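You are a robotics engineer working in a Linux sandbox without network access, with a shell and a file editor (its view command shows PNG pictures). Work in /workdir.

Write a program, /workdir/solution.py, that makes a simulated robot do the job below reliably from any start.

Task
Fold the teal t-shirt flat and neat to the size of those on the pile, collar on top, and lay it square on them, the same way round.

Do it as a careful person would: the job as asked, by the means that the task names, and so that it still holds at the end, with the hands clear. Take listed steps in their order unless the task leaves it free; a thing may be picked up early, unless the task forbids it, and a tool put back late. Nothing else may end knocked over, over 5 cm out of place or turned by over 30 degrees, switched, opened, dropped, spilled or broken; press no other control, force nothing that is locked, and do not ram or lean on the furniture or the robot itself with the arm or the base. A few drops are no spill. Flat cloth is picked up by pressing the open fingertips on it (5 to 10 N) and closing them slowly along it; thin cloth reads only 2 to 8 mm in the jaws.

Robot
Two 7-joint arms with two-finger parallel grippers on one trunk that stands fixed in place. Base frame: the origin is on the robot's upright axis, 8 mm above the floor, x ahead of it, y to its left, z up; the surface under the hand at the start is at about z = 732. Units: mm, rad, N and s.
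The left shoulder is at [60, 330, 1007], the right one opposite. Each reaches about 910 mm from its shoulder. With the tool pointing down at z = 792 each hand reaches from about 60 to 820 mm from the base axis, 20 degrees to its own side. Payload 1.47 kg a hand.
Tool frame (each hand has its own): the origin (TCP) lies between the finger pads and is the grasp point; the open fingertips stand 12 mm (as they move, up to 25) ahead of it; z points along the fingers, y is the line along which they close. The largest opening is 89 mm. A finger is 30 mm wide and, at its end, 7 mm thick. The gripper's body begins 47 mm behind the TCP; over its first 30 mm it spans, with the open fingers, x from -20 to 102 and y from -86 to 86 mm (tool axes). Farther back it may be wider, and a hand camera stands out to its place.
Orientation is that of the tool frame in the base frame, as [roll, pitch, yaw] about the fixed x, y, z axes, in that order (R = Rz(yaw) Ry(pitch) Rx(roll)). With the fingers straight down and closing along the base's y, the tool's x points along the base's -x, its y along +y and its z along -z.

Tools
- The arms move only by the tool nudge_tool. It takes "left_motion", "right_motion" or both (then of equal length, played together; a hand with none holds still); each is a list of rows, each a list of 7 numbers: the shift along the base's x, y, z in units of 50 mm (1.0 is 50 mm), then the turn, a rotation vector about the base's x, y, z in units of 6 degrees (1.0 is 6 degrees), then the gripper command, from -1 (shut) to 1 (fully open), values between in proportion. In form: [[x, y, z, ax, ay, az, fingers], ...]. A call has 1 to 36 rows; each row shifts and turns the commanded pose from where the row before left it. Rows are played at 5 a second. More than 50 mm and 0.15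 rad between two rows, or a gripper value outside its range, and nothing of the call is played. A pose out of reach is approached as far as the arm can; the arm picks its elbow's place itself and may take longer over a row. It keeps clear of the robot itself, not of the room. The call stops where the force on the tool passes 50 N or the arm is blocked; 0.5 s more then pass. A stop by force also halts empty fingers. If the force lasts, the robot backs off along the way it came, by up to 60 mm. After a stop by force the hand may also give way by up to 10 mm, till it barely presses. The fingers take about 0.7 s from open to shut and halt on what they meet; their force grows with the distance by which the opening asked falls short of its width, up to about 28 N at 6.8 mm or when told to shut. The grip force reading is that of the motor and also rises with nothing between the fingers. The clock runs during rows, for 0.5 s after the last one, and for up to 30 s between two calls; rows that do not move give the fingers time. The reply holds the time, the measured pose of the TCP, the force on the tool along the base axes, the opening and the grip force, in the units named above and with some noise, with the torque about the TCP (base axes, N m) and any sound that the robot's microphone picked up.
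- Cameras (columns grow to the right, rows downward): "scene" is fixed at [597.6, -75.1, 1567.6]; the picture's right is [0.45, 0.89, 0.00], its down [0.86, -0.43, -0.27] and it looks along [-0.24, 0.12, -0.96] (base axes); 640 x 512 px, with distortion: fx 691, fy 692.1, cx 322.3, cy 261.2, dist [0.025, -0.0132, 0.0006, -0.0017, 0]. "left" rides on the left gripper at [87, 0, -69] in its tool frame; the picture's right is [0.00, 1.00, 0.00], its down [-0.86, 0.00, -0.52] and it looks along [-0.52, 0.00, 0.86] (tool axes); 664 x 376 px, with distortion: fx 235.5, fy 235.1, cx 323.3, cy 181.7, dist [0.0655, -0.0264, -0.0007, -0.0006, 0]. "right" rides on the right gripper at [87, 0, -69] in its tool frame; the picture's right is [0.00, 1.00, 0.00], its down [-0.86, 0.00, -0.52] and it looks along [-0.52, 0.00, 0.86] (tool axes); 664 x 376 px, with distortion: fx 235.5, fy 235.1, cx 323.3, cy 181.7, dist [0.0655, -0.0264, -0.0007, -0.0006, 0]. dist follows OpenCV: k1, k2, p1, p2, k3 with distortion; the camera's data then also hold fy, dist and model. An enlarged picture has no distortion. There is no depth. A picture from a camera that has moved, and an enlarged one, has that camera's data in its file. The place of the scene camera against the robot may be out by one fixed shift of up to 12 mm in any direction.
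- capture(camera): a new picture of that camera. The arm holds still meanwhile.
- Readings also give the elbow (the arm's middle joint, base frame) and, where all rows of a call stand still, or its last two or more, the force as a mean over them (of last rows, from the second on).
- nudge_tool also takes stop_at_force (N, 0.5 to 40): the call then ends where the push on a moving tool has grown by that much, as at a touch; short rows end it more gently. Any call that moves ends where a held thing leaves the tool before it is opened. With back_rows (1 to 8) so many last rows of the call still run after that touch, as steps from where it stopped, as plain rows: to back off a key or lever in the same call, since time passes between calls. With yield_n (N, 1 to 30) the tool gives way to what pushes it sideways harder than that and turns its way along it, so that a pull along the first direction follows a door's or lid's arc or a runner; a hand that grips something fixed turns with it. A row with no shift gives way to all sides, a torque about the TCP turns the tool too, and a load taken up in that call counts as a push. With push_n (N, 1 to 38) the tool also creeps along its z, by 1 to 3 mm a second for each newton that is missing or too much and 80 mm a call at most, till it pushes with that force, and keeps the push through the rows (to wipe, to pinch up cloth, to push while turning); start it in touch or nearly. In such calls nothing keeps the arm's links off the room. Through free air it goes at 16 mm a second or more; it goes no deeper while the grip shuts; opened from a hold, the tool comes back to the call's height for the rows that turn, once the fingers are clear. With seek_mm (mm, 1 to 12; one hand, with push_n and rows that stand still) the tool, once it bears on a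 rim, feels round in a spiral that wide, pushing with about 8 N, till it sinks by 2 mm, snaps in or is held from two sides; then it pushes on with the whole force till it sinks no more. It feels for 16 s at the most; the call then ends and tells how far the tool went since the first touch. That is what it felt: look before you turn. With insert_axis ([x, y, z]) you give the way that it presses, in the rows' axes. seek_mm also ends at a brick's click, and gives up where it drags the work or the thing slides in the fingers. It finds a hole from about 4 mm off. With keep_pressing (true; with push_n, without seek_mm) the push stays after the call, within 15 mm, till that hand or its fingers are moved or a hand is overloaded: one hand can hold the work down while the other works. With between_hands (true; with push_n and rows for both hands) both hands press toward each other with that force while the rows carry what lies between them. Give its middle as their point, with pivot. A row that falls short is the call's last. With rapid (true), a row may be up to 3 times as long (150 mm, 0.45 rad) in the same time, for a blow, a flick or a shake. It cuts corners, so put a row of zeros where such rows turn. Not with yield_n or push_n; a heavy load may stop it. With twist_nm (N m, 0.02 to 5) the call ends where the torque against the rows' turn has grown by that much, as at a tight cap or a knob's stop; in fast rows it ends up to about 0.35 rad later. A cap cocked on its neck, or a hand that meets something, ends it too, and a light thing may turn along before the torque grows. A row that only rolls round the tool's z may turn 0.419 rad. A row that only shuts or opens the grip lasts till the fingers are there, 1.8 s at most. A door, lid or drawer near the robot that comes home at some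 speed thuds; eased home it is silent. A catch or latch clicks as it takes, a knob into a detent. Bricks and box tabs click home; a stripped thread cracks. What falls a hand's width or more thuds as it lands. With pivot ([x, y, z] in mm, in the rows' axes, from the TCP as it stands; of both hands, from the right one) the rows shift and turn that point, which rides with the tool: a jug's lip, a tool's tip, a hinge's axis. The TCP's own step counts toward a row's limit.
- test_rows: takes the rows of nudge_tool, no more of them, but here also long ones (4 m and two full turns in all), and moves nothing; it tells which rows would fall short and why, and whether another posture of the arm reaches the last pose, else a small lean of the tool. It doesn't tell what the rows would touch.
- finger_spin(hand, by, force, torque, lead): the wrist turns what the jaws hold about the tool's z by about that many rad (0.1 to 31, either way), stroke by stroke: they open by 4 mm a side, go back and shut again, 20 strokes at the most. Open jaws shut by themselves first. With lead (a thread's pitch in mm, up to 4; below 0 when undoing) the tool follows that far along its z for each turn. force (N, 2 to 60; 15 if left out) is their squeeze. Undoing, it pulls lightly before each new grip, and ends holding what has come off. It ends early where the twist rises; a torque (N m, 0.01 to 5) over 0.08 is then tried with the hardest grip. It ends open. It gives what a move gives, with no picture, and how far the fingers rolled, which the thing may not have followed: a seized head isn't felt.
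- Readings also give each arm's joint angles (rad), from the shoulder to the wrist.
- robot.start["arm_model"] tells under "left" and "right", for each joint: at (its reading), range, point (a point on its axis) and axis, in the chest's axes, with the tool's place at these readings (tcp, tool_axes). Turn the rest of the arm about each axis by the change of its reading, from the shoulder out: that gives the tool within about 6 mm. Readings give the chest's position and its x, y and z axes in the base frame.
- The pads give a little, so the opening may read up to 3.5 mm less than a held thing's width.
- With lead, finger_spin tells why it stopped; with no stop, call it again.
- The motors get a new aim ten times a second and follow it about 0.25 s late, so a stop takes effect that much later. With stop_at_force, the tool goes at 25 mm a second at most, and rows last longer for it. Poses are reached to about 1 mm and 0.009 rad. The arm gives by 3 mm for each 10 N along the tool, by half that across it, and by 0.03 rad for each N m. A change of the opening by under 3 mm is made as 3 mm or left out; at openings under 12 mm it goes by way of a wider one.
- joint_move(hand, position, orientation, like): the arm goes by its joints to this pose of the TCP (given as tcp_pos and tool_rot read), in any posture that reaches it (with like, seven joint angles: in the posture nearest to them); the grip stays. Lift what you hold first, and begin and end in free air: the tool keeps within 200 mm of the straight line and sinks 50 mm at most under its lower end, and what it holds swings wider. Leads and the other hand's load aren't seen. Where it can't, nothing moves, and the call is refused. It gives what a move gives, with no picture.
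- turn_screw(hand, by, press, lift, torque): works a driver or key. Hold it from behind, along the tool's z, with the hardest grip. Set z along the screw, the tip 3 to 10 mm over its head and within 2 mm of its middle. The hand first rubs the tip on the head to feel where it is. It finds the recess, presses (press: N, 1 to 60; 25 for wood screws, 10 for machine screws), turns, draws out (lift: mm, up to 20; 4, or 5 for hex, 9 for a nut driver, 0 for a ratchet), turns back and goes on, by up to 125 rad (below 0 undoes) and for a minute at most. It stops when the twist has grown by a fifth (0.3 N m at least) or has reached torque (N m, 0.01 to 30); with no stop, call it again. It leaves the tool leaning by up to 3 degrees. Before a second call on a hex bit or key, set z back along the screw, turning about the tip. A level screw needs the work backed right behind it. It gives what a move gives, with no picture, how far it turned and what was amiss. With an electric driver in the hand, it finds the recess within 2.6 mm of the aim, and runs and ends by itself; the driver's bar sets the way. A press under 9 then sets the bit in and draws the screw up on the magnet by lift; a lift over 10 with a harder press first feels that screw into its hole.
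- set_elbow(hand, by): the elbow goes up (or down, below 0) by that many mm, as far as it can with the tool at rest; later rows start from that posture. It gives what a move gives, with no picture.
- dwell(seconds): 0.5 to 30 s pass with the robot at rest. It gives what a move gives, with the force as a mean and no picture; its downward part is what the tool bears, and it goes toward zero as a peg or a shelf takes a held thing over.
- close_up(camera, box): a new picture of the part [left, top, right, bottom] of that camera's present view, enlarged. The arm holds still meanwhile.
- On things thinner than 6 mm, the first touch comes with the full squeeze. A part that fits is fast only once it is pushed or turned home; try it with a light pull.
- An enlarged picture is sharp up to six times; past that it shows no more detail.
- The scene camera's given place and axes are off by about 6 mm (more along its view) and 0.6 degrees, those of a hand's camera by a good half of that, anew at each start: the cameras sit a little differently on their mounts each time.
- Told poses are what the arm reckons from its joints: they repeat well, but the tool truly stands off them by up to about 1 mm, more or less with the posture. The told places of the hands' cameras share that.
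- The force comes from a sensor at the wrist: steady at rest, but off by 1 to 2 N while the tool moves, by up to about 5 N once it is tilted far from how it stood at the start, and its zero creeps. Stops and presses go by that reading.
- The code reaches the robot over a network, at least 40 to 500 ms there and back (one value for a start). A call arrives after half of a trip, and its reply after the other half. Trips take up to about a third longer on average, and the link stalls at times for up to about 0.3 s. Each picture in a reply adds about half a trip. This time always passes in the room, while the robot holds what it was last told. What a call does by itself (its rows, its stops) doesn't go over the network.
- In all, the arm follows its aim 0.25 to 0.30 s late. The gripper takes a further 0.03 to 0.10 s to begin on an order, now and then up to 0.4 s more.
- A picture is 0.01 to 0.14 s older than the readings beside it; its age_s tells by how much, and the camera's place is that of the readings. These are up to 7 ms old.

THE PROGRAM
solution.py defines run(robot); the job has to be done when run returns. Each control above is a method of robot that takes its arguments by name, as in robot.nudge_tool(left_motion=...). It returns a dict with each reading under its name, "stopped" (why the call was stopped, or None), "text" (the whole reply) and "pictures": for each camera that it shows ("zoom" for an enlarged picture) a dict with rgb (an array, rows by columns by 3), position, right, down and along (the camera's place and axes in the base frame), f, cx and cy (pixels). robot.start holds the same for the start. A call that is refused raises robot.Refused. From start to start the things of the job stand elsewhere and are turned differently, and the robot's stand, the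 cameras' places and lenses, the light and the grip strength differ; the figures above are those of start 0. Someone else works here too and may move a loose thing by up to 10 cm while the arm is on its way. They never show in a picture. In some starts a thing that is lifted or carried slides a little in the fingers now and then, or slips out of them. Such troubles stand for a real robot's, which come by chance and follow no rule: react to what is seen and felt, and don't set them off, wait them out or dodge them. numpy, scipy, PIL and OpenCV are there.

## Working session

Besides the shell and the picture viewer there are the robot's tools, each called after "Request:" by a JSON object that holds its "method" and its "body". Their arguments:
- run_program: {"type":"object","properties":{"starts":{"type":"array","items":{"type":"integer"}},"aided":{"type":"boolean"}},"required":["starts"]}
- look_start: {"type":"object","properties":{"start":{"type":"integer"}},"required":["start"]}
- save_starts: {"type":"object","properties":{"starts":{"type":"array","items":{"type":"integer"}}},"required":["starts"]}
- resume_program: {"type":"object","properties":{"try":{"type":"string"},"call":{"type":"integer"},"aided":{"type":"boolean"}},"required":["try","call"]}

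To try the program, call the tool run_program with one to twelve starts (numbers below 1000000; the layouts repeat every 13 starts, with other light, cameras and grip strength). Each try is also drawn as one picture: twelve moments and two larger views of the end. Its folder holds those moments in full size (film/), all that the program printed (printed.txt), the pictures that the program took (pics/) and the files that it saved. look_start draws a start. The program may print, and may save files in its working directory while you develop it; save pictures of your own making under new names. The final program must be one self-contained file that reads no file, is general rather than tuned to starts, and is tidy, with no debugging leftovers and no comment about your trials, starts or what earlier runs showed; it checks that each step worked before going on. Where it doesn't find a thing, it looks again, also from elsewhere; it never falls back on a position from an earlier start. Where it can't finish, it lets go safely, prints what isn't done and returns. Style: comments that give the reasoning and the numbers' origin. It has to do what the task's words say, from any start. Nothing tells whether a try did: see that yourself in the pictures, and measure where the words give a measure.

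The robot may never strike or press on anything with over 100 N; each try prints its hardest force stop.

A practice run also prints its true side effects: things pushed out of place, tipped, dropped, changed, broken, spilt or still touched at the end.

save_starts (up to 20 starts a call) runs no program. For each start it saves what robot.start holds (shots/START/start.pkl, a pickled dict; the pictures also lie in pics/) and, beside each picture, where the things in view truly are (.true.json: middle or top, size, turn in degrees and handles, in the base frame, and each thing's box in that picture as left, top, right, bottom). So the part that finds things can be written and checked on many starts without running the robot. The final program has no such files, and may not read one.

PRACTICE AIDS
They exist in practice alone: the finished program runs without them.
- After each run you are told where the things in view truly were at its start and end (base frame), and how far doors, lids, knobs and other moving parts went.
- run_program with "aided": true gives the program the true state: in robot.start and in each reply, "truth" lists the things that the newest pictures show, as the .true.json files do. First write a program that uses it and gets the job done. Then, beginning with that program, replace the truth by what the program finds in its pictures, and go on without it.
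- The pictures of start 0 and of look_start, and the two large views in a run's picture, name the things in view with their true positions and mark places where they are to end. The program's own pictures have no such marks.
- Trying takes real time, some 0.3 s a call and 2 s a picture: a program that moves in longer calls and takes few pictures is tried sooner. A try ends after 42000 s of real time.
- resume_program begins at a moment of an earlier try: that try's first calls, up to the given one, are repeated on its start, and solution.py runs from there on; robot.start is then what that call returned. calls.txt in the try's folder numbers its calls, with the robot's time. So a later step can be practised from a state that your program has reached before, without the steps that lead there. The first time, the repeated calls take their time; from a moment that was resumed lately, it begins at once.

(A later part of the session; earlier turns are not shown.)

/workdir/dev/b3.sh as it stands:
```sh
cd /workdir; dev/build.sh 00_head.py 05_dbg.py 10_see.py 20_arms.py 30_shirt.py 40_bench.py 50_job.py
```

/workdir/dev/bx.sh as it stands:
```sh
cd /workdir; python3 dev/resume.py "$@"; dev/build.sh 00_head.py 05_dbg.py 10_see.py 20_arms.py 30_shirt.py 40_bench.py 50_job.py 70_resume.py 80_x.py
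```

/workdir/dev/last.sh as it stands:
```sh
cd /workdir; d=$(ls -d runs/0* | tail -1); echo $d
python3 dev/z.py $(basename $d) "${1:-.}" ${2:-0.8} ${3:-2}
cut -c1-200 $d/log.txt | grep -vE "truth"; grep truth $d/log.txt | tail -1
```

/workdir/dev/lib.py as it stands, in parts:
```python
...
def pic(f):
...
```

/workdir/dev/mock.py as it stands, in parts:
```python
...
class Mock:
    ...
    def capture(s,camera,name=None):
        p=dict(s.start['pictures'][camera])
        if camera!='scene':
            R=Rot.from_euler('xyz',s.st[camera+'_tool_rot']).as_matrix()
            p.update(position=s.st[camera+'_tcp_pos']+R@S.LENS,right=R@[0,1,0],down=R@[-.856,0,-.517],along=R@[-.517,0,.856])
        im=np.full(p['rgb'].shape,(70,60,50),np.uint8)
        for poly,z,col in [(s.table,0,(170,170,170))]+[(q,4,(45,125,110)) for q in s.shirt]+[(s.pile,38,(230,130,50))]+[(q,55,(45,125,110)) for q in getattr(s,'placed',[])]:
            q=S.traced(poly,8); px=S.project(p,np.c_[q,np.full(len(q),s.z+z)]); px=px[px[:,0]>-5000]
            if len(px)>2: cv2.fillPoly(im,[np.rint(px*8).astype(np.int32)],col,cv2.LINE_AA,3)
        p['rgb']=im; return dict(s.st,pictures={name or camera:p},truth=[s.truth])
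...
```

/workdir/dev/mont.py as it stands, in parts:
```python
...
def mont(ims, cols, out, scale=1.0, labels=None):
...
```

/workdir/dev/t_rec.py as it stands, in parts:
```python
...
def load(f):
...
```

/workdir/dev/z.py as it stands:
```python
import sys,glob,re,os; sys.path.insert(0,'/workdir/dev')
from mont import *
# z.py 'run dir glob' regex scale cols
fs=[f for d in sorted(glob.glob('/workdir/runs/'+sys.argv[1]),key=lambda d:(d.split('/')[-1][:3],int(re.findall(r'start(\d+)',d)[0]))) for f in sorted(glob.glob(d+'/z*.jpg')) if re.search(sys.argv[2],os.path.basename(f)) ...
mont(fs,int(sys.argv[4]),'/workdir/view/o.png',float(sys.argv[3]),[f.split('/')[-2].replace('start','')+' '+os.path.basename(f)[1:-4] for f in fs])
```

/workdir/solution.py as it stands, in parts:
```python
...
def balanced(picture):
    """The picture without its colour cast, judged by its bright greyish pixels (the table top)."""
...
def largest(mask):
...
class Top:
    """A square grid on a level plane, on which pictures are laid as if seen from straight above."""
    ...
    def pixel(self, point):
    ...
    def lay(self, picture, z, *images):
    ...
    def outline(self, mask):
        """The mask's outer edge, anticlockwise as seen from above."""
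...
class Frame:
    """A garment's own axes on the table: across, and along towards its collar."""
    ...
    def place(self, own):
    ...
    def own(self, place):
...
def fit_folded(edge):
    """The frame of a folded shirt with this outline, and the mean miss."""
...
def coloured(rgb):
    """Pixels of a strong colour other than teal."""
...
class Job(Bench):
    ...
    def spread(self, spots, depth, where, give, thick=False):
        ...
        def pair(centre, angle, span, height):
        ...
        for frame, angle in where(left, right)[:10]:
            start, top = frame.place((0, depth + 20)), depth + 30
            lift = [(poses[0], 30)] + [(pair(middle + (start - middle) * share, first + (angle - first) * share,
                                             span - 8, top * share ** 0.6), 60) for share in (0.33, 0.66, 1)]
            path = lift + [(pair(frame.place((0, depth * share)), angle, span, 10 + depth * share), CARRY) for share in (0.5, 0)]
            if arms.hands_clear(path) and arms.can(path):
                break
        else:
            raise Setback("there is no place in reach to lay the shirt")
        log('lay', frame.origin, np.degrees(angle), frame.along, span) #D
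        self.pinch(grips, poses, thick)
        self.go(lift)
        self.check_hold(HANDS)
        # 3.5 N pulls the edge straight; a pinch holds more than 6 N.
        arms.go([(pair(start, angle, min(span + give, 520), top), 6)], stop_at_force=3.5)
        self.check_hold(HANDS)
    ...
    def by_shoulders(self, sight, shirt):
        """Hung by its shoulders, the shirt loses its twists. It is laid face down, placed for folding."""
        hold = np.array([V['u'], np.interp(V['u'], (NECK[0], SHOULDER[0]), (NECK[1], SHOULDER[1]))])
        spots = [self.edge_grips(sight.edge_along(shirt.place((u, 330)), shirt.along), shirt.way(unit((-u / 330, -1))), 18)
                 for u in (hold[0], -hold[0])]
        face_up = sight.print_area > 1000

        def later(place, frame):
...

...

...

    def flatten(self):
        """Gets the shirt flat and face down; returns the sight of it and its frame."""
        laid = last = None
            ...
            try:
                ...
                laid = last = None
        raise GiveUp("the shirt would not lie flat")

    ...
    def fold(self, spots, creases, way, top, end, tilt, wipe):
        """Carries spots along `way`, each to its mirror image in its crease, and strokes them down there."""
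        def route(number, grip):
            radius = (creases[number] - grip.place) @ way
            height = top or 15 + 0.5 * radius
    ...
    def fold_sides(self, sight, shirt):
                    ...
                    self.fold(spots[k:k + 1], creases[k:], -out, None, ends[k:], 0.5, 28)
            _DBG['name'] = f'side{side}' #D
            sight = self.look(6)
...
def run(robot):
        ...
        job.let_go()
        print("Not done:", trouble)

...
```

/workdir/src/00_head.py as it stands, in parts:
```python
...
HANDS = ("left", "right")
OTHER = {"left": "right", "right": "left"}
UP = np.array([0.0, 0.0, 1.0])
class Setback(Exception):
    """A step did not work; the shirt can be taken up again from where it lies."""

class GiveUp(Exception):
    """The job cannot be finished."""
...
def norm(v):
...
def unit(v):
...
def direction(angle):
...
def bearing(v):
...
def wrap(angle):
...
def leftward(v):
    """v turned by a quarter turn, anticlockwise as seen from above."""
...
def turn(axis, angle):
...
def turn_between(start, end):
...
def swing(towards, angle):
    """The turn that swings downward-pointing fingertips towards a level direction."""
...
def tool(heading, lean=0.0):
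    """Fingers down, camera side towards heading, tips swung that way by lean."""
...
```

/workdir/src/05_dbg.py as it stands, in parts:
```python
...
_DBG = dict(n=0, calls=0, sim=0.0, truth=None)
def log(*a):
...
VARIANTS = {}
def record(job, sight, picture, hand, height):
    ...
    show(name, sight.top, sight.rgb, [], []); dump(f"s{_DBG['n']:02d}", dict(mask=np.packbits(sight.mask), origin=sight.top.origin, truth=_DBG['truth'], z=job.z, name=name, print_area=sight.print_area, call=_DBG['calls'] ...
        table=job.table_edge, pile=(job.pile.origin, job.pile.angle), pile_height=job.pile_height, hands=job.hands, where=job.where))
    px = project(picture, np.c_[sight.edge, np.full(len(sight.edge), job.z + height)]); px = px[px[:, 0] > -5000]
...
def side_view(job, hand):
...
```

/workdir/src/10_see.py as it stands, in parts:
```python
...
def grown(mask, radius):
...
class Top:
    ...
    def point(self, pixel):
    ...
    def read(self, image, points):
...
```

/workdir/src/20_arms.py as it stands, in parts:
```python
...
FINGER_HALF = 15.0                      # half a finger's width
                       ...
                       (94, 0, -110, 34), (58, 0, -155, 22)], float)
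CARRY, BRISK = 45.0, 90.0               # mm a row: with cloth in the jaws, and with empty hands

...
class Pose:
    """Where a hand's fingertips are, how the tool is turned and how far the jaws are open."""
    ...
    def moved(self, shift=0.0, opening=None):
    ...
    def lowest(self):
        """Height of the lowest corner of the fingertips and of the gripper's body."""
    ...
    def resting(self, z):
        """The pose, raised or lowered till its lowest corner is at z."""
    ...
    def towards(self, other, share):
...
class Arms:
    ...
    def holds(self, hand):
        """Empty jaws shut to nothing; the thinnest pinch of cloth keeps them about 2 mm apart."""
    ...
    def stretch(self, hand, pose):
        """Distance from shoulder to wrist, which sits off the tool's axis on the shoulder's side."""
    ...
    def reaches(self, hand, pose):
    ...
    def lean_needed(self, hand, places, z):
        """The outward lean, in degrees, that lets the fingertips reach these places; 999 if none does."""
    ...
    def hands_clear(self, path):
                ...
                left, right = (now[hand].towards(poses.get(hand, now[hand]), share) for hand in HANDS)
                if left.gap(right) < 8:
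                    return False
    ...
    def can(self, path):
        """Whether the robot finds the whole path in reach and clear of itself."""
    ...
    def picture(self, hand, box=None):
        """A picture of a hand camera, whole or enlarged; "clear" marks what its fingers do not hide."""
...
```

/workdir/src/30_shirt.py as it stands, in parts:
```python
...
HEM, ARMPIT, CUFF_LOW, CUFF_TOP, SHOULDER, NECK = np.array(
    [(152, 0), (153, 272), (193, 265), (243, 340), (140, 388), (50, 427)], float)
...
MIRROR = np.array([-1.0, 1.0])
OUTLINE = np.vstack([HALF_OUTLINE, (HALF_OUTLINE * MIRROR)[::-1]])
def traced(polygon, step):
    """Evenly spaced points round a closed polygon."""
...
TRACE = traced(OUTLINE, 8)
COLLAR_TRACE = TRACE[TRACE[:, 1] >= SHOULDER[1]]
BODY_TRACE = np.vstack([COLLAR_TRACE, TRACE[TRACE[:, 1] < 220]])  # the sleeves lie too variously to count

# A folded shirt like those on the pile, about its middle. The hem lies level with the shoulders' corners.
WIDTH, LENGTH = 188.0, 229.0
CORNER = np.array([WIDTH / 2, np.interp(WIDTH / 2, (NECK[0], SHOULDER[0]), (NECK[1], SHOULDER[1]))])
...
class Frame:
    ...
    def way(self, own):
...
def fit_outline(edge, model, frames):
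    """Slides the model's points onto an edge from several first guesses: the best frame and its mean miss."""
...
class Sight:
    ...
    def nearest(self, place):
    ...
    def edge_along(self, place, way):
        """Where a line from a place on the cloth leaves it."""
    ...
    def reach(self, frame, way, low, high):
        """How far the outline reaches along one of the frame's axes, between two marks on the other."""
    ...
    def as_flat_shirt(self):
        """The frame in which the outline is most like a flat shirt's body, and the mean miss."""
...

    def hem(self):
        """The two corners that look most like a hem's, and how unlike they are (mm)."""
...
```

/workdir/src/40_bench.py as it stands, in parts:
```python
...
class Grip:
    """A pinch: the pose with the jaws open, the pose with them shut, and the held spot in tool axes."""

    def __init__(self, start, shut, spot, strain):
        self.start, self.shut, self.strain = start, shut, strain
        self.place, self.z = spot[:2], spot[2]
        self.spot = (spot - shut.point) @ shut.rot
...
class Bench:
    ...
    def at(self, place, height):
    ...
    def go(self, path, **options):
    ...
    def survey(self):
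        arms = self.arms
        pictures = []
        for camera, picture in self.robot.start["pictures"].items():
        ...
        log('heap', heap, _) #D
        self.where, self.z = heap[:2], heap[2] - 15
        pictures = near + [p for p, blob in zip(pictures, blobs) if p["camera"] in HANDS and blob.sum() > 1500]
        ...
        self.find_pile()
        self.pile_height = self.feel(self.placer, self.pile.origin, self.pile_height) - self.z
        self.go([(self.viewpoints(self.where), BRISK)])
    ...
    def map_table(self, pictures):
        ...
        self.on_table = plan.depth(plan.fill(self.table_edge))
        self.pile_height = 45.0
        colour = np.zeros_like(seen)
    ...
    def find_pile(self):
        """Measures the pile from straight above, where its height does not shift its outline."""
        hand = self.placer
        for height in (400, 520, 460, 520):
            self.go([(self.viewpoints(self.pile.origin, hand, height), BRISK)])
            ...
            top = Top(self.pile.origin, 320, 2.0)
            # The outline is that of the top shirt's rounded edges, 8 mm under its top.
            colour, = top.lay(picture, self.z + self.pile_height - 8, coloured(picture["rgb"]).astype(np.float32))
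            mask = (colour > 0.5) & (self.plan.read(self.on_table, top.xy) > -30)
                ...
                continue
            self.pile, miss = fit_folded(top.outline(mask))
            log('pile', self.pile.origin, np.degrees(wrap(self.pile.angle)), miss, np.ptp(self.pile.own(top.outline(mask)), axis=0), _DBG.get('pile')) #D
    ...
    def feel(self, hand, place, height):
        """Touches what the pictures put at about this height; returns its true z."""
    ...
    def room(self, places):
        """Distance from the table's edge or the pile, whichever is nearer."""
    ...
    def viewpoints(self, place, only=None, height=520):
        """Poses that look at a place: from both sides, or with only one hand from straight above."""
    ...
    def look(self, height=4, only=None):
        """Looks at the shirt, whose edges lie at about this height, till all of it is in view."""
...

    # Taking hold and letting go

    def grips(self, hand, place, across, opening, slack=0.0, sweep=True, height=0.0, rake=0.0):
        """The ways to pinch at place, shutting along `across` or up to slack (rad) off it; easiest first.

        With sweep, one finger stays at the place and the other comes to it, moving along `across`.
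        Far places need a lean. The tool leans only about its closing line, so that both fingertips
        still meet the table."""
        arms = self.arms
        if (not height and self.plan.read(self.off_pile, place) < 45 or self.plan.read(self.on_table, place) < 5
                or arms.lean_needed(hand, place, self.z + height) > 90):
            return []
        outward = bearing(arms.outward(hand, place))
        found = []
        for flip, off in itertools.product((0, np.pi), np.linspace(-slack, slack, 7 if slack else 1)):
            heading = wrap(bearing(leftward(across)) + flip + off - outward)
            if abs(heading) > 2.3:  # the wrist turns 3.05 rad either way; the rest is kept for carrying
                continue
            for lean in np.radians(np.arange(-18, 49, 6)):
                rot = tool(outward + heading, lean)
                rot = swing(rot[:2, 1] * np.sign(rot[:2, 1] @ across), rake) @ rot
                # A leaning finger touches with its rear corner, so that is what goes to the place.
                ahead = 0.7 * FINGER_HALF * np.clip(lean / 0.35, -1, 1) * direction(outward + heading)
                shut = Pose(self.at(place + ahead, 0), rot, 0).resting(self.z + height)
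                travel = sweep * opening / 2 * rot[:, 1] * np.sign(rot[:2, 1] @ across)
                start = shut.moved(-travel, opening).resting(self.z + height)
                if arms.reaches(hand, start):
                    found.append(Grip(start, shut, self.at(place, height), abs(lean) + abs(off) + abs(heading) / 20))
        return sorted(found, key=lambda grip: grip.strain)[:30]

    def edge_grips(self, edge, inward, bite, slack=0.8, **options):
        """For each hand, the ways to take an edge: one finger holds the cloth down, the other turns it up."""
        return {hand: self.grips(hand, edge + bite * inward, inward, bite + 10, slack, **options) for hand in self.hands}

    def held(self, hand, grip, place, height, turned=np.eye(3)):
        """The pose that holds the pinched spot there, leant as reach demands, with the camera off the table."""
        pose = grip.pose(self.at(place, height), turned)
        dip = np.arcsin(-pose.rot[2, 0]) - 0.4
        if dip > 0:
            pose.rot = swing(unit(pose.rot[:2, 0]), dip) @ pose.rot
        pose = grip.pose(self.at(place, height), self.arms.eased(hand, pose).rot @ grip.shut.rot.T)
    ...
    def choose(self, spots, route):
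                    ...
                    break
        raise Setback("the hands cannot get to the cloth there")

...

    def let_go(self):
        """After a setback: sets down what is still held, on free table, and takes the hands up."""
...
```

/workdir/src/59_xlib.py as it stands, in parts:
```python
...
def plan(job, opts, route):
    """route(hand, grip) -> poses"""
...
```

```bash
cd /workdir; bash dev/last.sh . 0.9 3 | sed -n '5,16p;$p' | cut -c1-330
```

```text
[    4 143.1 c4] grips [('left', 0.48, 0, 0), ('right', 0.18, 0, 0)]
[   48 148.1 c5]   l 14 [378, 60, 742] w 6.9 F [-0.3  2.2  7. ] q [0.2 0.2 0.4 2.6 0.5 0.3 0.2]
[   48 148.1 c5]   r 14 [378, -58, 742] w 6.9 F [-0.6 -2.5  7.7] q [ 0.7  0.2 -0.1  2.5  0.7  0.3  0. ]
[  109 150.4 c6]   l 4 [392, 63, 842] w 6.3 F [-0.1  0.1 -0.3] q [ 0.2 -0.1  0.4  2.5  0.4  0.6  0.3]
[  109 150.4 c6]   r 4 [392, -61, 843] w 6.9 F [-0.2 -0.1 -0.1] q [ 0.7 -0.1 -0.1  2.5  0.3  0.6  0.3]
[  244 156.1 c9]   l 21 [630, -279, 933] w 6.3 F [-0.2  0.4  0.6] q [ 0.7  0.9  0.2  1.  -0.1  0.6  1.1]
[  244 156.1 c9]   r 21 [673, -396, 934] w 6.9 F [-0.2  0.1  0. ] q [ 0.   0.7 -0.4  1.1  0.4  1.5 -0.7]
[  321 159.0 c10]   l 11 [453, -345, 789] w 6.3 F [-0.6  1.   2.1] q [ 1.   1.1  0.2  0.9 -0.1  0.8  1.4]
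[  321 159.0 c10]   r 11 [495, -462, 790] w 6.9 F [-0.1 -0.5  2.4] q [ 0.1  0.3 -0.5  2.1  0.4  1.  -1. ]
[  382 163.2 c13]   l 11 [482, -195, 1128] w 88.8 F [-0.6  0.6  1. ] q [ 0.4  0.1  0.5  1.7  0.2  0.6 -0.1]
[  382 163.2 c13]   r 11 [472, -518, 1146] w 88.8 F [0.1 0.  0.3] q [-0.  -0.4 -0.5  1.9  0.2  1.2  0.1]
[  384 166.1 c14]   l 7 [421, 330, 1134] w 88.8 F [-0.3  0.2  0.2] q [-0.1 -0.6  0.   2.1  0.   1.3 -0. ]
[  385 166.1 c15] truth placed {'centre': [532.0, -372.0, 793.0], 'corners': [[408.0, -327.0, 795.0], [491.0, -505.0, 797.0], [646.0, -441.0, 791.0], [563.0, -246.0, 782.0]], 'top_z': 823.0, 'own_corners': [[474.0, -443.0, 785.0], [461.0, -380.0, 789.0], [558.0, -367.0, 789.0], [502.0, -383.0, 788.0]], 'lies_open': 0.27, 'neck':
```

View /workdir/view/o.png

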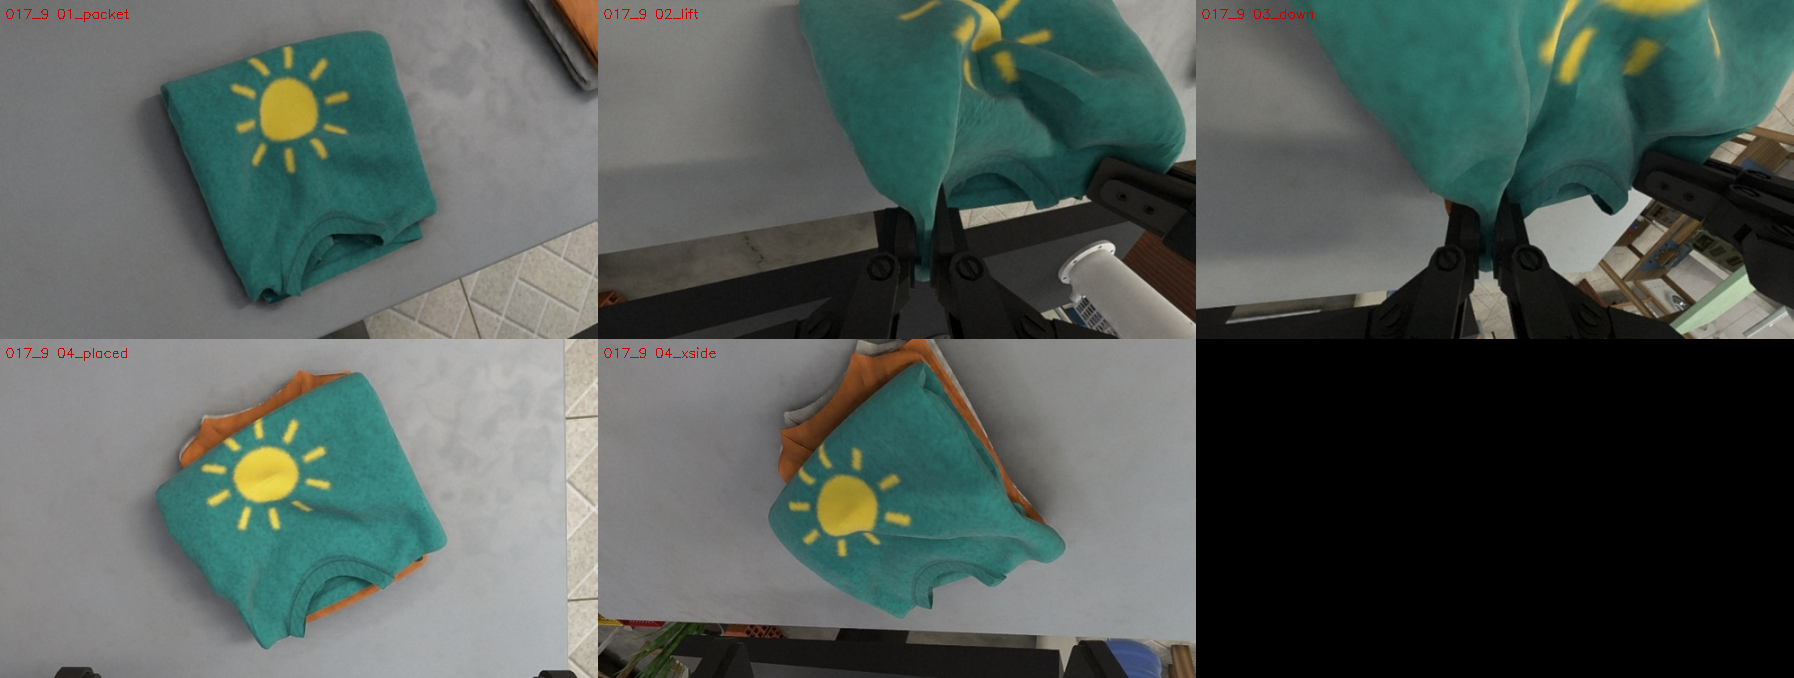

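```bash
cd /workdir
cat dev/lib.py; ls runs/015_start9/pics | head -30; python3 - <<'E'
import sys,glob,json; sys.path.insert(0,'dev'); sys.path.insert(0,'.')
from lib import *; from mont import *
import solution as S, numpy as np, cv2
ims=[]
for run,z,c,yaw in (('015_start9',735.1,(541,-379),-70),('015_start6',736.4,(471,-217),-106),('015_start11',743.4,(533,-142),-79),('015_start8',734,(712,-269),-72)):
    fs=sorted(glob.glob(f'runs/{run}/pics/*right.png'))
    f=min(fs[:6],key=lambda f:np.hypot(*(np.array(json.load(open(f[:-4]+'.json'))['position'][:2])-c)))
    p=S.balanced(pic(f)); top=S.Top(np.array(c,float),160,0.7)
    rgb,m=top.lay(p,z+30,p['rgb'],S.coloured(p['rgb']).astype(np.float32)); e=top.outline(S.largest(m>0.5))
    fr,miss=S.fit_folded(e); print(f,p['position'],fr.origin,np.degrees(fr.angle),miss,fr.own(e).min(0),fr.own(e).max(0))
    im=rgb[...,::-1].copy()
    for l,col in((e,(255,0,0)),(S.Frame(c,np.radians(yaw+90)).place(S.FOLDED),(0,255,0))): cv2.polylines(im,[np.rint(top.pixel(l)).astype(np.int32)],True,col,1)
    ims.append(im)
mont(ims,4,'view/o.png',1,['']*4)
E
```

```text
import sys,json,glob,pickle,re,os,numpy as np,cv2
sys.path.insert(0,'/workdir'); sys.path.insert(0,'/workdir/dev')
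import solution as S
from mont import mont
def pic(f):
    p=json.load(open(f[:-4]+'.json')); p['rgb']=cv2.imread(f)[...,::-1].copy(); p=S.balanced(p); p['clear']=np.ones(p['rgb'].shape[:2],bool); return p
def up(im): return np.ascontiguousarray(im.transpose(1,0,2)[::-1,::-1])
000_left.json
000_left.png
000_right.json
000_right.png
000_scene.json
000_scene.png
005_left.json
005_left.png
006_right.json
006_right.png
012_right.json
012_right.png
014_right.json
014_right.png
017_right.json
017_right.png
019_right.json
019_right.png
025_left.json
025_left.png
026_right.json
026_right.png
027_zoom.json
027_zoom.png
042_left.json
042_left.png
043_right.json
043_right.png
044_zoom.json
044_zoom.png
runs/015_start9/pics/012_right.png [539.4, -380.6, 1135.6] [ 539.03127957 -380.87246129] 20.380816504988626 4.692535966949458 [ -92.79048641 -113.88201431] [ 92.16055011 109.07852922]
runs/015_start6/pics/019_right.png [471.9, -212.0, 1257.3] [ 473.95465647 -210.49352239] -15.732669064370134 5.82848257967659 [ -91.66897508 -113.55465685] [ 91.22887572 107.53054607]
runs/015_start11/pics/017_right.png [533.8, -140.6, 1202.5] [ 533.65396981 -139.20127512] 12.097409925127998 6.423712516068164 [ -90.86119597 -113.26847527] [ 90.90993878 106.93534906]
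runs/015_start8/pics/015_right.png [714.6, -267.5, 1254.8] [ 717.53051028 -266.34680249] 18.761069465273426 4.818680617964226 [ -92.89570072 -115.56242307] [ 92.40395067 108.37236976]
```

View /workdir/view/o.png

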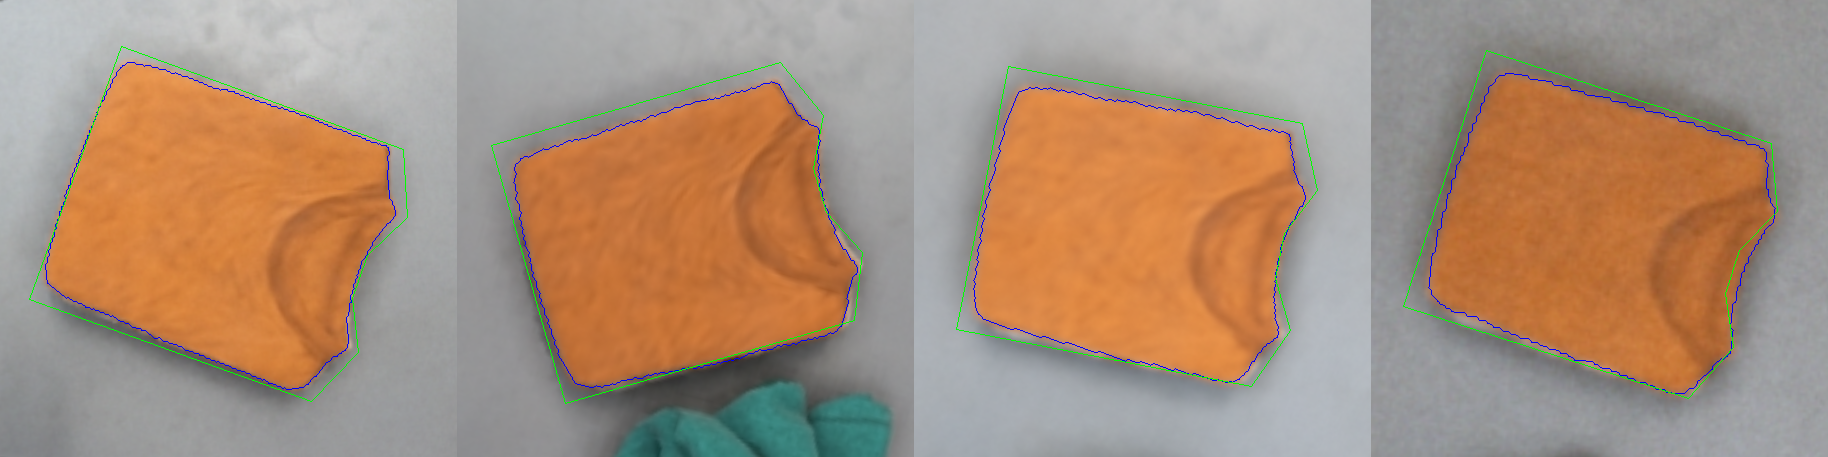

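```bash
cd /workdir; python3 - <<'E'
s=open('src/00_head.py').read()
s=s.replace('''class GiveUp(Exception):''','''class OutOfReach(Setback):
    """A step cannot be done in the way asked; nothing has moved."""


class GiveUp(Exception):''')
open('src/00_head.py','w').write(s)

s=open('src/30_shirt.py').read()
s=s[:s.index('    def hem(self):')].rstrip()+'\n\n\n'
open('src/30_shirt.py','w').write(s)

s=open('src/05_dbg.py').read()
s=s.replace("hands=job.hands, where=job.where))","hands=job.hands, where=job.where, shirt=_DBG.get('shirt')))")
open('src/05_dbg.py','w').write(s)

s=open('src/40_bench.py').read()
s=s.replace('''    def __init__(self, start, shut, spot, strain):
        self.start, self.shut, self.strain = start, shut, strain
''','''    def __init__(self, hand, start, shut, spot, strain):
        self.hand, self.start, self.shut, self.strain = hand, start, shut, strain
''')
s=s.replace("self.pile_height = 45.0","self.pile_height = 42.0")
s=s.replace("self.pile_height = self.feel(self.placer, self.pile.origin, self.pile_height) - self.z","self.pile_height = self.feel(self.placer, self.pile.origin, self.pile_height) + 2 - self.z")
s=s.replace("for height in (400, 520, 460, 520):","for height in (380, 520, 380, 450):")
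s=s.replace("""            # The outline is that of the top shirt's rounded edges, 8 mm under its top.
            colour, = top.lay(picture, self.z + self.pile_height - 8,""","""            # The outline is that of the top shirt's rounded edges, 10 mm under its top; shade hides 4 mm.
            colour, = top.lay(picture, self.z + self.pile_height - 10,""")
s=s.replace("self.pile, miss = fit_folded(top.outline(mask))","self.pile, miss = fit_folded(top.outline(grown(mask, 2)))")
s=s.replace("self.where, self.z = heap[:2], heap[2] - 15","self.where, self.z = heap[:2], heap[2]")
i=s.index('    # Taking hold and letting go'); j=s.index('    def let_go(self):')
s=s[:i]+'''    # Taking hold and letting go

    def hands_for(self, a, b):
        """Which hand takes which of two places so that the arms do not cross."""
        return min((HANDS, HANDS[::-1]), key=lambda hands: sum(
            norm(place - self.arms.shoulder[hand][:2]) for hand, place in zip(hands, (a, b))))

    def abreast(self, left, right):
        """1 if hands at these places stand side by side, 0 if one is behind the other, below 0 if crossed."""
        ahead = sum(direction(bearing((left + right) / 2 - self.arms.shoulder[hand][:2])) for hand in HANDS)
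        return np.sin(bearing(left - right) - bearing(ahead))

    def effort(self, *places):
        """The lean, in degrees, that it takes to get a hand to each of one or two places."""
        return np.min([sum(self.arms.lean_needed(hand, place, self.z) for hand, place in zip(hands, places))
                       for hands in itertools.permutations(self.hands, len(places))], 0)

    def grips(self, place, across, opening, slack, sweep=True, rake=0.0, hands=None):
        """The ways to pinch at place, shutting along `across` or up to slack (rad) off it.

        With sweep, one finger stays at the place and the other comes to it, moving along `across`;
        rake lifts the first of them, for thick cloth. Far places need a lean. The tool leans only
        about its closing line, so that both fingertips still meet the table."""
        found = []
        for hand in hands or self.hands:
            if self.plan.read(self.on_table, place) < 5 or self.arms.lean_needed(hand, place, self.z) > 90:
                continue
            outward = bearing(self.arms.outward(hand, place))
            own = []
            for flip, off in itertools.product((0, np.pi), np.linspace(-slack, slack, 7)):
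                heading = wrap(bearing(leftward(across)) + flip + off - outward)
                if abs(heading) > WRIST_TURN:
                    continue
                closing = direction(bearing(across) + off)
                for lean in np.radians(np.arange(-18, 49, 6)):
                    rot = swing(closing, rake) @ tool(outward + heading, lean)
                    # A leaning finger touches with its rear corner, so that is what goes to the place.
                    ahead = 0.7 * FINGER_HALF * np.clip(lean / 0.35, -1, 1) * direction(outward + heading)
                    shut = Pose(self.at(place + ahead, 0), rot, 0).resting(self.z)
                    travel = sweep * opening / 2 * rot[:, 1] * np.sign(rot[:2, 1] @ closing)
                    start = shut.moved(-travel, opening).resting(self.z)
                    if self.arms.reaches(hand, start) and self.clear_of_pile(start):
                        own.append(Grip(hand, start, shut, self.at(place, 0), abs(lean) + abs(off) + abs(heading) / 20))
            found += sorted(own, key=lambda grip: grip.strain)[:24]
        return found

    def clear_of_pile(self, pose):
        fingers = np.array([(x, y * (pose.opening / 2 + thick), z) for x in (-FINGER_HALF, FINGER_HALF)
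                            for y in (-1, 1) for thick, z in ((7, 0), (20, -self.pile_height))])
        # The shirts under the top one stick out by up to 14 mm.
        return self.plan.read(self.off_pile, pose.point[:2] + fingers @ pose.rot[:2].T).min() > 16

    def edge_grips(self, edge, inward, bite, slack=0.8, **options):
        """The ways to take an edge: one finger holds the cloth down, the other turns the edge up against it."""
        return self.grips(edge + bite * inward, inward, bite + 10, slack, **options)

    def held(self, grip, place, height, turned=STRAIGHT):
        """The pose that holds the pinched spot there, leant as reach demands, with the camera off the table."""
        pose = grip.pose(self.at(place, height), turned)
        dip = np.arcsin(-pose.rot[2, 0]) - 0.4
        if dip > 0:
            pose.rot = swing(unit(pose.rot[:2, 0]), dip) @ pose.rot
        pose = grip.pose(self.at(place, height), self.arms.eased(grip.hand, pose).rot @ grip.shut.rot.T)
        ground = self.pile_height if self.plan.read(self.off_pile, place) < 0 else 0
        return pose.resting(max(pose.lowest(), self.z + max(min(height, ground + 12), ground)))

    def twisted(self, grip, place, angle):
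        """The tool's turn about the upright by this angle, or as far as the wrist follows at that place."""
        heading = wrap(bearing(grip.shut.rot[:, 0]) - bearing(self.arms.outward(grip.hand, place)))
        return turn(UP, np.clip(heading + angle, -WRIST_TURN, WRIST_TURN) - heading)

    def choose(self, spots, route, tests=8):
        """The easiest grips on one or two spots that can follow a route, with the poses along it.

        route(spot's number, grip) gives the (place, height, turn of the tool) to pass."""
        arms = self.arms

        def able(number, grips):
            for grip in grips:
                steps = route(number, grip)
                poses = [self.held(grip, *step) for step in steps]
                if all(arms.stretch(grip.hand, pose) < arms.span + 8 for pose in poses):
                    eased = max(norm(turn_between(step[2] @ grip.shut.rot, pose.rot)) for step, pose in zip(steps, poses))
                    yield grip.strain + 0.7 * eased + (arms.stretch(grip.hand, grip.shut) / 900) ** 2, grip, poses

        choices = []
        for choice in itertools.product(*itertools.starmap(able, enumerate(spots))):
            costs, grips, poses = zip(*choice)
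            gap = np.inf
            if len(grips) == 2:
                gap = 0 if grips[0].hand == grips[1].hand else min(a.gap(b) for a, b in zip(*poses))
            if gap > HAND_GAP:
                steps = [{grip.hand: pose for grip, pose in zip(grips, step)} for step in zip(*poses)]
                choices.append((sum(costs) + 3 / gap, {grip.hand: grip for grip in grips}, steps))
        refused = []
        for cost, grips, steps in sorted(choices, key=lambda choice: choice[0]):
            # When the same hands have failed at the same spots again and again, the others get their turn.
            if refused.count(list(grips)) >= tests:
                continue
            path = self.approach(grips, steps) + [({hand: grip.start for hand, grip in grips.items()}, CARRY)]
            path += [(step, CARRY) for step in steps]
            if arms.hands_clear(path + self.rise(steps[-1])):
                if arms.can(path):
                    log('grips', cost, [(h, int(np.degrees(bearing(g.shut.rot[:, 0]))), int(np.degrees(np.arcsin(g.shut.rot[2, 0]))), int(np.degrees(np.arccos(-steps[-1][h].rot[2, 2])))) for h, g in grips.items()]) #D
                    return grips, steps
                refused.append(list(grips))
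        log('no way', [len(s) for s in spots], len(choices), len(refused)) #D
        raise OutOfReach("the hands cannot get to the cloth there")

    def approach(self, grips, steps):
        """The path that brings the open jaws to just above the cloth, and an idle hand out of the way."""
        high = {hand: self.arms.eased(hand, grip.start.moved(100 * UP)) for hand, grip in grips.items()}
        for hand in set(self.hands) - set(grips):
            high[hand] = self.aside(hand, [self.where] + [step[OTHER[hand]].point[:2] for step in steps])
        return [(high, BRISK), ({hand: grip.start.moved(24 * UP) for hand, grip in grips.items()}, 40)]

    def pinch(self, grips, steps, heap=False, layers=0.0):
        """Presses the open fingertips on the cloth and shuts them along it, rising by `layers` at the end."""
        arms = self.arms
        path = self.approach(grips, steps)
        # Flat cloth is pressed with about 7 N when the fingertips are sent to the level of the table top.
        level = dict.fromkeys(grips, -0.5)

        def pressed(hands):
            return {hand: grips[hand].start.moved(level[hand] * UP) for hand in hands}

        if heap:  # its thickness is unknown and has to be felt
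            self.go(path)
            path, feeling = [], list(grips)
            while feeling and (stopped := arms.go([(pressed(feeling), 5)], stop_at_force=5)):
                for hand in list(feeling):
                    height = arms.aim[hand].lowest() - self.z
                    if f"{OTHER[hand]} hand" not in stopped or height < 3:
                        level[hand] = max(height - 2.5, -1.5)
                        feeling.remove(hand)
        path.append((pressed(grips), 8.2))
        for share in (0.25, 0.5, 0.75, 1, 1):
            rise = layers * max(2 * share - 1, 0)
            path.append(({hand: grip.start.towards(grip.shut, share).resting(self.z + level[hand] + rise)
                          for hand, grip in grips.items()}, 20))
        self.go(path)
        self.check_hold(grips)

    def check_hold(self, hands):
        for hand in hands:
            if not self.arms.holds(hand):
                raise Setback(f"the {hand} hand has no cloth")

    def release(self, poses, outwards, stroke, opening=26):
        """The legs that undo a pinch: the outer finger draws off, the inner one strokes the edge flat."""
        ajar, off = {}, {}
        for (hand, pose), outward in zip(poses.items(), outwards):
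            aside = opening / 2 * pose.rot[:, 1] * np.sign(pose.rot[:2, 1] @ outward)
            ajar[hand] = self.arms.eased(hand, pose.moved(aside, opening)).resting(pose.lowest())
            off[hand] = self.arms.eased(hand, ajar[hand].moved(np.append(stroke * outward, 0))).resting(pose.lowest())
        return [(ajar, 12), (off, 12)] + self.rise(off)

    def rise(self, poses):
        above = {hand: self.arms.eased(hand, pose.moved(70 * UP)) for hand, pose in poses.items()}
        return [(above, 36), (self.viewpoints(self.where), BRISK)]

'''+s[j:]
open('src/40_bench.py','w').write(s)

s=open('src/20_arms.py').read()
s=s.replace("CARRY, BRISK = 45.0","""HAND_GAP = 8.0                          # the least room left between the two hands
WRIST_TURN = 2.3                        # of the wrist's 3.05 rad either way; the arm's posture uses up the rest
STRAIGHT = np.eye(3)                    # no turn
CARRY, BRISK = 45.0""").replace("left.gap(right) < 8","left.gap(right) < HAND_GAP")
open('src/20_arms.py','w').write(s)
E
cat > src/50_job.py <<'E'
# -------------------------------------------------------------------- the job

V = dict(u=134, corner=0, two=1, hemu=91, cuffu=91, top=130, hbite=26, hend=16, short=18, rounds=6, pull=8, stroke=6, over=12) #D


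class Lay:
    """Where cloth is trailed out: its held edge ends at origin, and it runs off from there, curving by bend."""

    def __init__(self, origin, line, side, bend):
        # line points from the right hand to the left; the cloth lies to its left (side 1) or right (-1).
        self.origin, self.line, self.side, self.bend = origin, line, side, bend
        self.along = direction(line + side * np.pi / 2)

    def place(self, left, back):
        angle = self.bend * np.asarray(back) / NECK[1]
        chord = (back * np.sinc(angle / 2 / np.pi))[..., None] * direction(bearing(self.along) + angle / 2)
        return self.origin + chord + np.asarray(left)[..., None] * direction(self.line + angle)


class Job(Bench):

    # Spreading the shirt out

    def places_to_lay(self, shape, span, sides, later, in_line=False):
        """Where cloth of this shape can be laid, best first. later(lay) is the cost of the next steps there."""
        arms = self.arms
        depth = shape[:, 1].max()
        cover = traced(shape, 45)
        cover = np.vstack([cover, (cover + cover.mean(0)) / 2])
        places = self.plan.xy[::4, ::4].reshape(-1, 2)
        places = places[(self.room(places) > 10) & (self.effort(places) < 90)]
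        found = []
        for line, side, bend in itertools.product(np.radians(np.arange(-20, 201, 10)), sides,
                                                  (-1.1, -0.7, 0.7, 1.1) if in_line else [0]):
            lay = Lay(places, line, side, bend)
            under = Lay(places[:, None], line, side, bend).place(*cover.T)
            cost = later(lay) + 3 * np.maximum(55 - self.plan.read(self.off_pile, under).min(1), 0)
            cost += np.maximum(35 - self.plan.read(self.on_table, under).min(1), 0) ** 2 / 25
            ends, starts = ([lay.place(left, back) for left in (span / 2, -span / 2)] for back in (0, depth))
            for hand, end, start in zip(HANDS, ends, starts):
                cost += 0.5 * arms.lean_needed(hand, end, self.z) + 0.1 * arms.lean_needed(hand, start, self.z + depth)
                cost += np.abs(norm(end - arms.shoulder[hand][:2]) - 520) / 100
            cost += 200 * np.maximum(0.35 - self.abreast(*starts), 0)
            cost += 200 * np.abs(self.abreast(*ends)) if in_line else 60 * (1 - self.abreast(*ends))
            found.append((cost.min(), Lay(places[np.argmin(cost)], line, side, bend)))
        found.sort(key=lambda option: option[0])
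        log('lays', [(int(c), int(np.degrees(l.line)), int(l.side), l.bend) for c, l in found[:5]]) #D
        return [lay for cost, lay in found[:6] if cost < 400]

    def spread(self, spots, depth, lays, give, heap=False):
        """Lifts the shirt by two spots (the left hand's first), pulls them apart by up to `give`, and trails it out."""
        arms = self.arms
        if not all(spots):
            raise OutOfReach("the hands cannot get to the cloth there")
        left, right = (grips[0].place for grips in spots)
        span, middle, first = norm(left - right), (left + right) / 2, np.pi / 2 + wrap(bearing(left - right) - np.pi / 2)
        top = depth + 30

        def step(grip, centre, line, span, height):
            place = centre + (span if grip.hand == "left" else -span) / 2 * direction(line)
            return place, height, self.twisted(grip, place, line - first)

        def over(grip, back, span, height):
            return step(grip, lay.place(0, back), lay.line + lay.bend * back / NECK[1], span, height)

        def trail(grip, span):
            # The last step goes back a little, or what hangs ahead of the fingers would be tucked under.
            return [over(grip, back, span, height) for back, height in
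                    ((0.95 * depth, depth), (0.58 * depth, 0.52 * depth), (65, 50), (-V['over'], 35), (0, 7))]

        def route(_, grip):
            start, line = lay.place(0, depth + 20), lay.line + lay.bend * (depth + 20) / NECK[1]
            return [(grip.place, 25, STRAIGHT)] + [
                step(grip, middle + (start - middle) * share, first + (line - first) * share, span - 8, top * share ** 0.6)
                for share in (0.33, 0.66, 1)] + trail(grip, span)[1::2]

        for lay in lays:
            try:
                grips, steps = self.choose(spots, route, tests=4)
                break
            except OutOfReach:
                continue
        else:
            raise OutOfReach("there is no place in reach to lay the shirt")
        log('lay', lay.origin, np.degrees(lay.line), lay.along, lay.bend, span) #D

        def poses(*both):
            return {hand: self.held(grip, *mine) for (hand, grip), mine in zip(grips.items(), both)}

        self.pinch(grips, steps, heap)
        self.go([(steps[0], 30)] + [(lifted, 60) for lifted in steps[1:4]])
        self.check_hold(HANDS)
        # 3.5 N pulls the edge straight; a pinch holds more than 6 N.
        arms.go([(poses(*(over(grip, depth + 20, min(span + give, 520), top) for grip in grips.values())), 6)],
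                stop_at_force=3.5)
        self.check_hold(HANDS)
        span = norm(np.subtract(*(arms.aim[hand].point + arms.aim[hand].rot @ grips[hand].spot for hand in HANDS))) - 12
        log('span', span) #D
        path = [(poses(*both), CARRY) for both in zip(*(trail(grip, span) for grip in grips.values()))]
        self.where = lay.place(0, depth / 2)
        self.go(path + self.release(path[-1][0], [-lay.along] * 2, 22))
        return lay

    def by_corners(self, sight, a, b, heap):
        corners = (a, b) if self.hands_for(a, b) == HANDS else (b, a)
        spots = []
        for hand, corner in zip(HANDS, corners):
            inward = sight.inward(corner)
            spots.append(self.grips(corner + 16 * inward, leftward(inward), 50, 1.35, sweep=False, hands=[hand])
                         if heap or V['corner'] else self.edge_grips(corner, inward, 30, 1.0, hands=[hand]))
        # Held wide, as by its sleeves, a shirt hangs less deep than by its hem.
        span, depth = (380, 370) if heap else (450, 350) if norm(a - b) > 350 else (270, NECK[1])
        shape = OUTLINE if span == 270 else np.array([(-1, 0), (1, 0), (0.8, 1), (-0.8, 1)]) * (span / 2 + 30, depth - 20)
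        lays = self.places_to_lay(shape, span, (1, -1),
                                  lambda lay: 0.7 * self.effort(lay.place(140, depth - 40), lay.place(-140, depth - 40)))
        return self.spread(spots, depth, lays, 260, heap=True)

    def corner_pairs(self, sight, lay):
        """Pairs of corners to take a shapeless shirt by, best first.

        What hung lowest is the shirt's other end, so taking its two corners soon leads to the hem."""
        pairs = sorted(itertools.combinations([tip for tip, _ in sight.tips()], 2), key=lambda pair: -norm(pair[0] - pair[1]))
        if lay:
            pairs.insert(0, [sight.edge[np.argmax(sight.edge @ (lay.along + side * direction(lay.line)))] for side in (0.8, -0.8)])
        return [(a, b) for a, b in pairs if norm(a - b) > 120][:6]

    def by_shoulders(self, sight, shirt):
        """Hung by its shoulders, the shirt loses its twists. It is laid face down, placed for folding.

        Each side stays with one hand from here to the pile, since two hands cannot turn cloth right round.
        If the sides lie the wrong way, the shoulders are set down one behind the other, to change hands."""
        hold = np.array([V['u'], np.interp(V['u'], (NECK[0], SHOULDER[0]), (NECK[1], SHOULDER[1]))])
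        shape = (0, hold[1]) - np.clip(OUTLINE, (-230, 0), (230, NECK[1]))
        face = 1 if sight.print_area > 1000 else -1
        lefts = face * (1 if self.hands_for(*self.pile.place([(55, 50), (-55, 50)])) == HANDS else -1)

        def spots(side):
            return [self.edge_grips(sight.edge_along(shirt.place((u, 340)), shirt.along), shirt.way(unit((-u / 330, -1))),
                                    18, hands=[hand]) for hand, u in zip(HANDS, (side * hold[0], -side * hold[0]))]

        def later(lay):
            def spot(u, v):
                return lay.place(u, hold[1] - v)
            return (0.5 * self.effort(spot(72, 390), spot(-72, 390)) + 0.3 * self.effort(spot(72, 80), spot(-72, 80))
                    + 0.5 * self.effort(spot(225, 335), spot(-225, 335))
                    + sum(0.3 * self.effort(spot(side * HEM[0], 35), spot(side * 225, 325)) for side in (1, -1)))

        abreast = self.abreast(shirt.place(hold * (lefts, 1)), shirt.place(hold * (-lefts, 1)))
        log('abreast', abreast, 'face', face) #D
        if abreast > -0.35:
            try:
                return self.spread(spots(lefts), hold[1], self.places_to_lay(shape, 2 * hold[0], [lefts * face], later), 40)
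            except OutOfReach:
                if abreast > 0.35:
                    raise
        lays = self.places_to_lay(shape * (0.85, 1), 2 * hold[0], (1, -1),
                                  lambda lay: 0.5 * sum(self.arms.lean_needed(hand, lay.place(left, 0), self.z)
                                                        for hand, left in zip(HANDS, (-hold[0], hold[0]))), in_line=True)
        return self.spread(spots(-lefts), hold[1], lays, 40)

    def flatten(self):
        """Gets the shirt flat and face down; returns the sight of it and its frame."""
        lay = by = None
        for attempt in range(V['rounds']):
            sight = self.look()
            shirt, miss = sight.as_flat_shirt()
            guess = Frame(lay.origin + 380 * lay.along, bearing(-lay.along)) if by == "shoulders" else shirt
            collar, collar_miss = fit_outline(sight.edge, COLLAR_TRACE, [guess])
            sleeves = min(sight.reach(shirt, (side, 0), 200, 380) for side in (1, -1))
            log('flat?', miss, collar_miss, sleeves) #D
            if by == "shoulders" and not lay.bend and miss < 8 and sleeves > 185 and sight.print_area < 300:
                return sight, shirt
            ways = [("corners", self.by_corners, (a, b, lay is None)) for a, b in self.corner_pairs(sight, lay)]
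            if miss < 7.5 or by == "shoulders" and collar_miss < 7:
                ways.insert(0, ("shoulders", self.by_shoulders, [collar]))
            for by, step, marks in ways:
                _DBG['name'] = by; log('by', by) #D
                try:
                    lay = step(sight, *marks)
                    break
                except OutOfReach:
                    continue
                except Setback as setback:
                    log('setback', setback) #D
                    self.let_go()
                    lay = by = None
                    break
            else:
                raise GiveUp("the hands cannot get to the shirt")
        self.look() #D
        raise GiveUp("the shirt would not lie flat")

    def pull_out(self, sight, shirt, corner, slope):
        """Takes the corners that lie farthest out along (1, slope) and its mirror image, and pulls them into place."""
        own = shirt.own(sight.edge)
        near = np.abs(own[:, 1] - corner[1]) < 130
        tips = [sight.edge[near][np.argmax(own[near] @ (side, slope))] for side in (1, -1)]
        inwards = [sight.inward(tip) for tip in tips]
        outs = [shirt.way(unit((side, 0.25 if corner[1] else -1))) for side in (1, -1)]
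        log('pull', [shirt.own(t).round() for t in tips], [shirt.own(shirt.origin - i) for i in inwards]) #D

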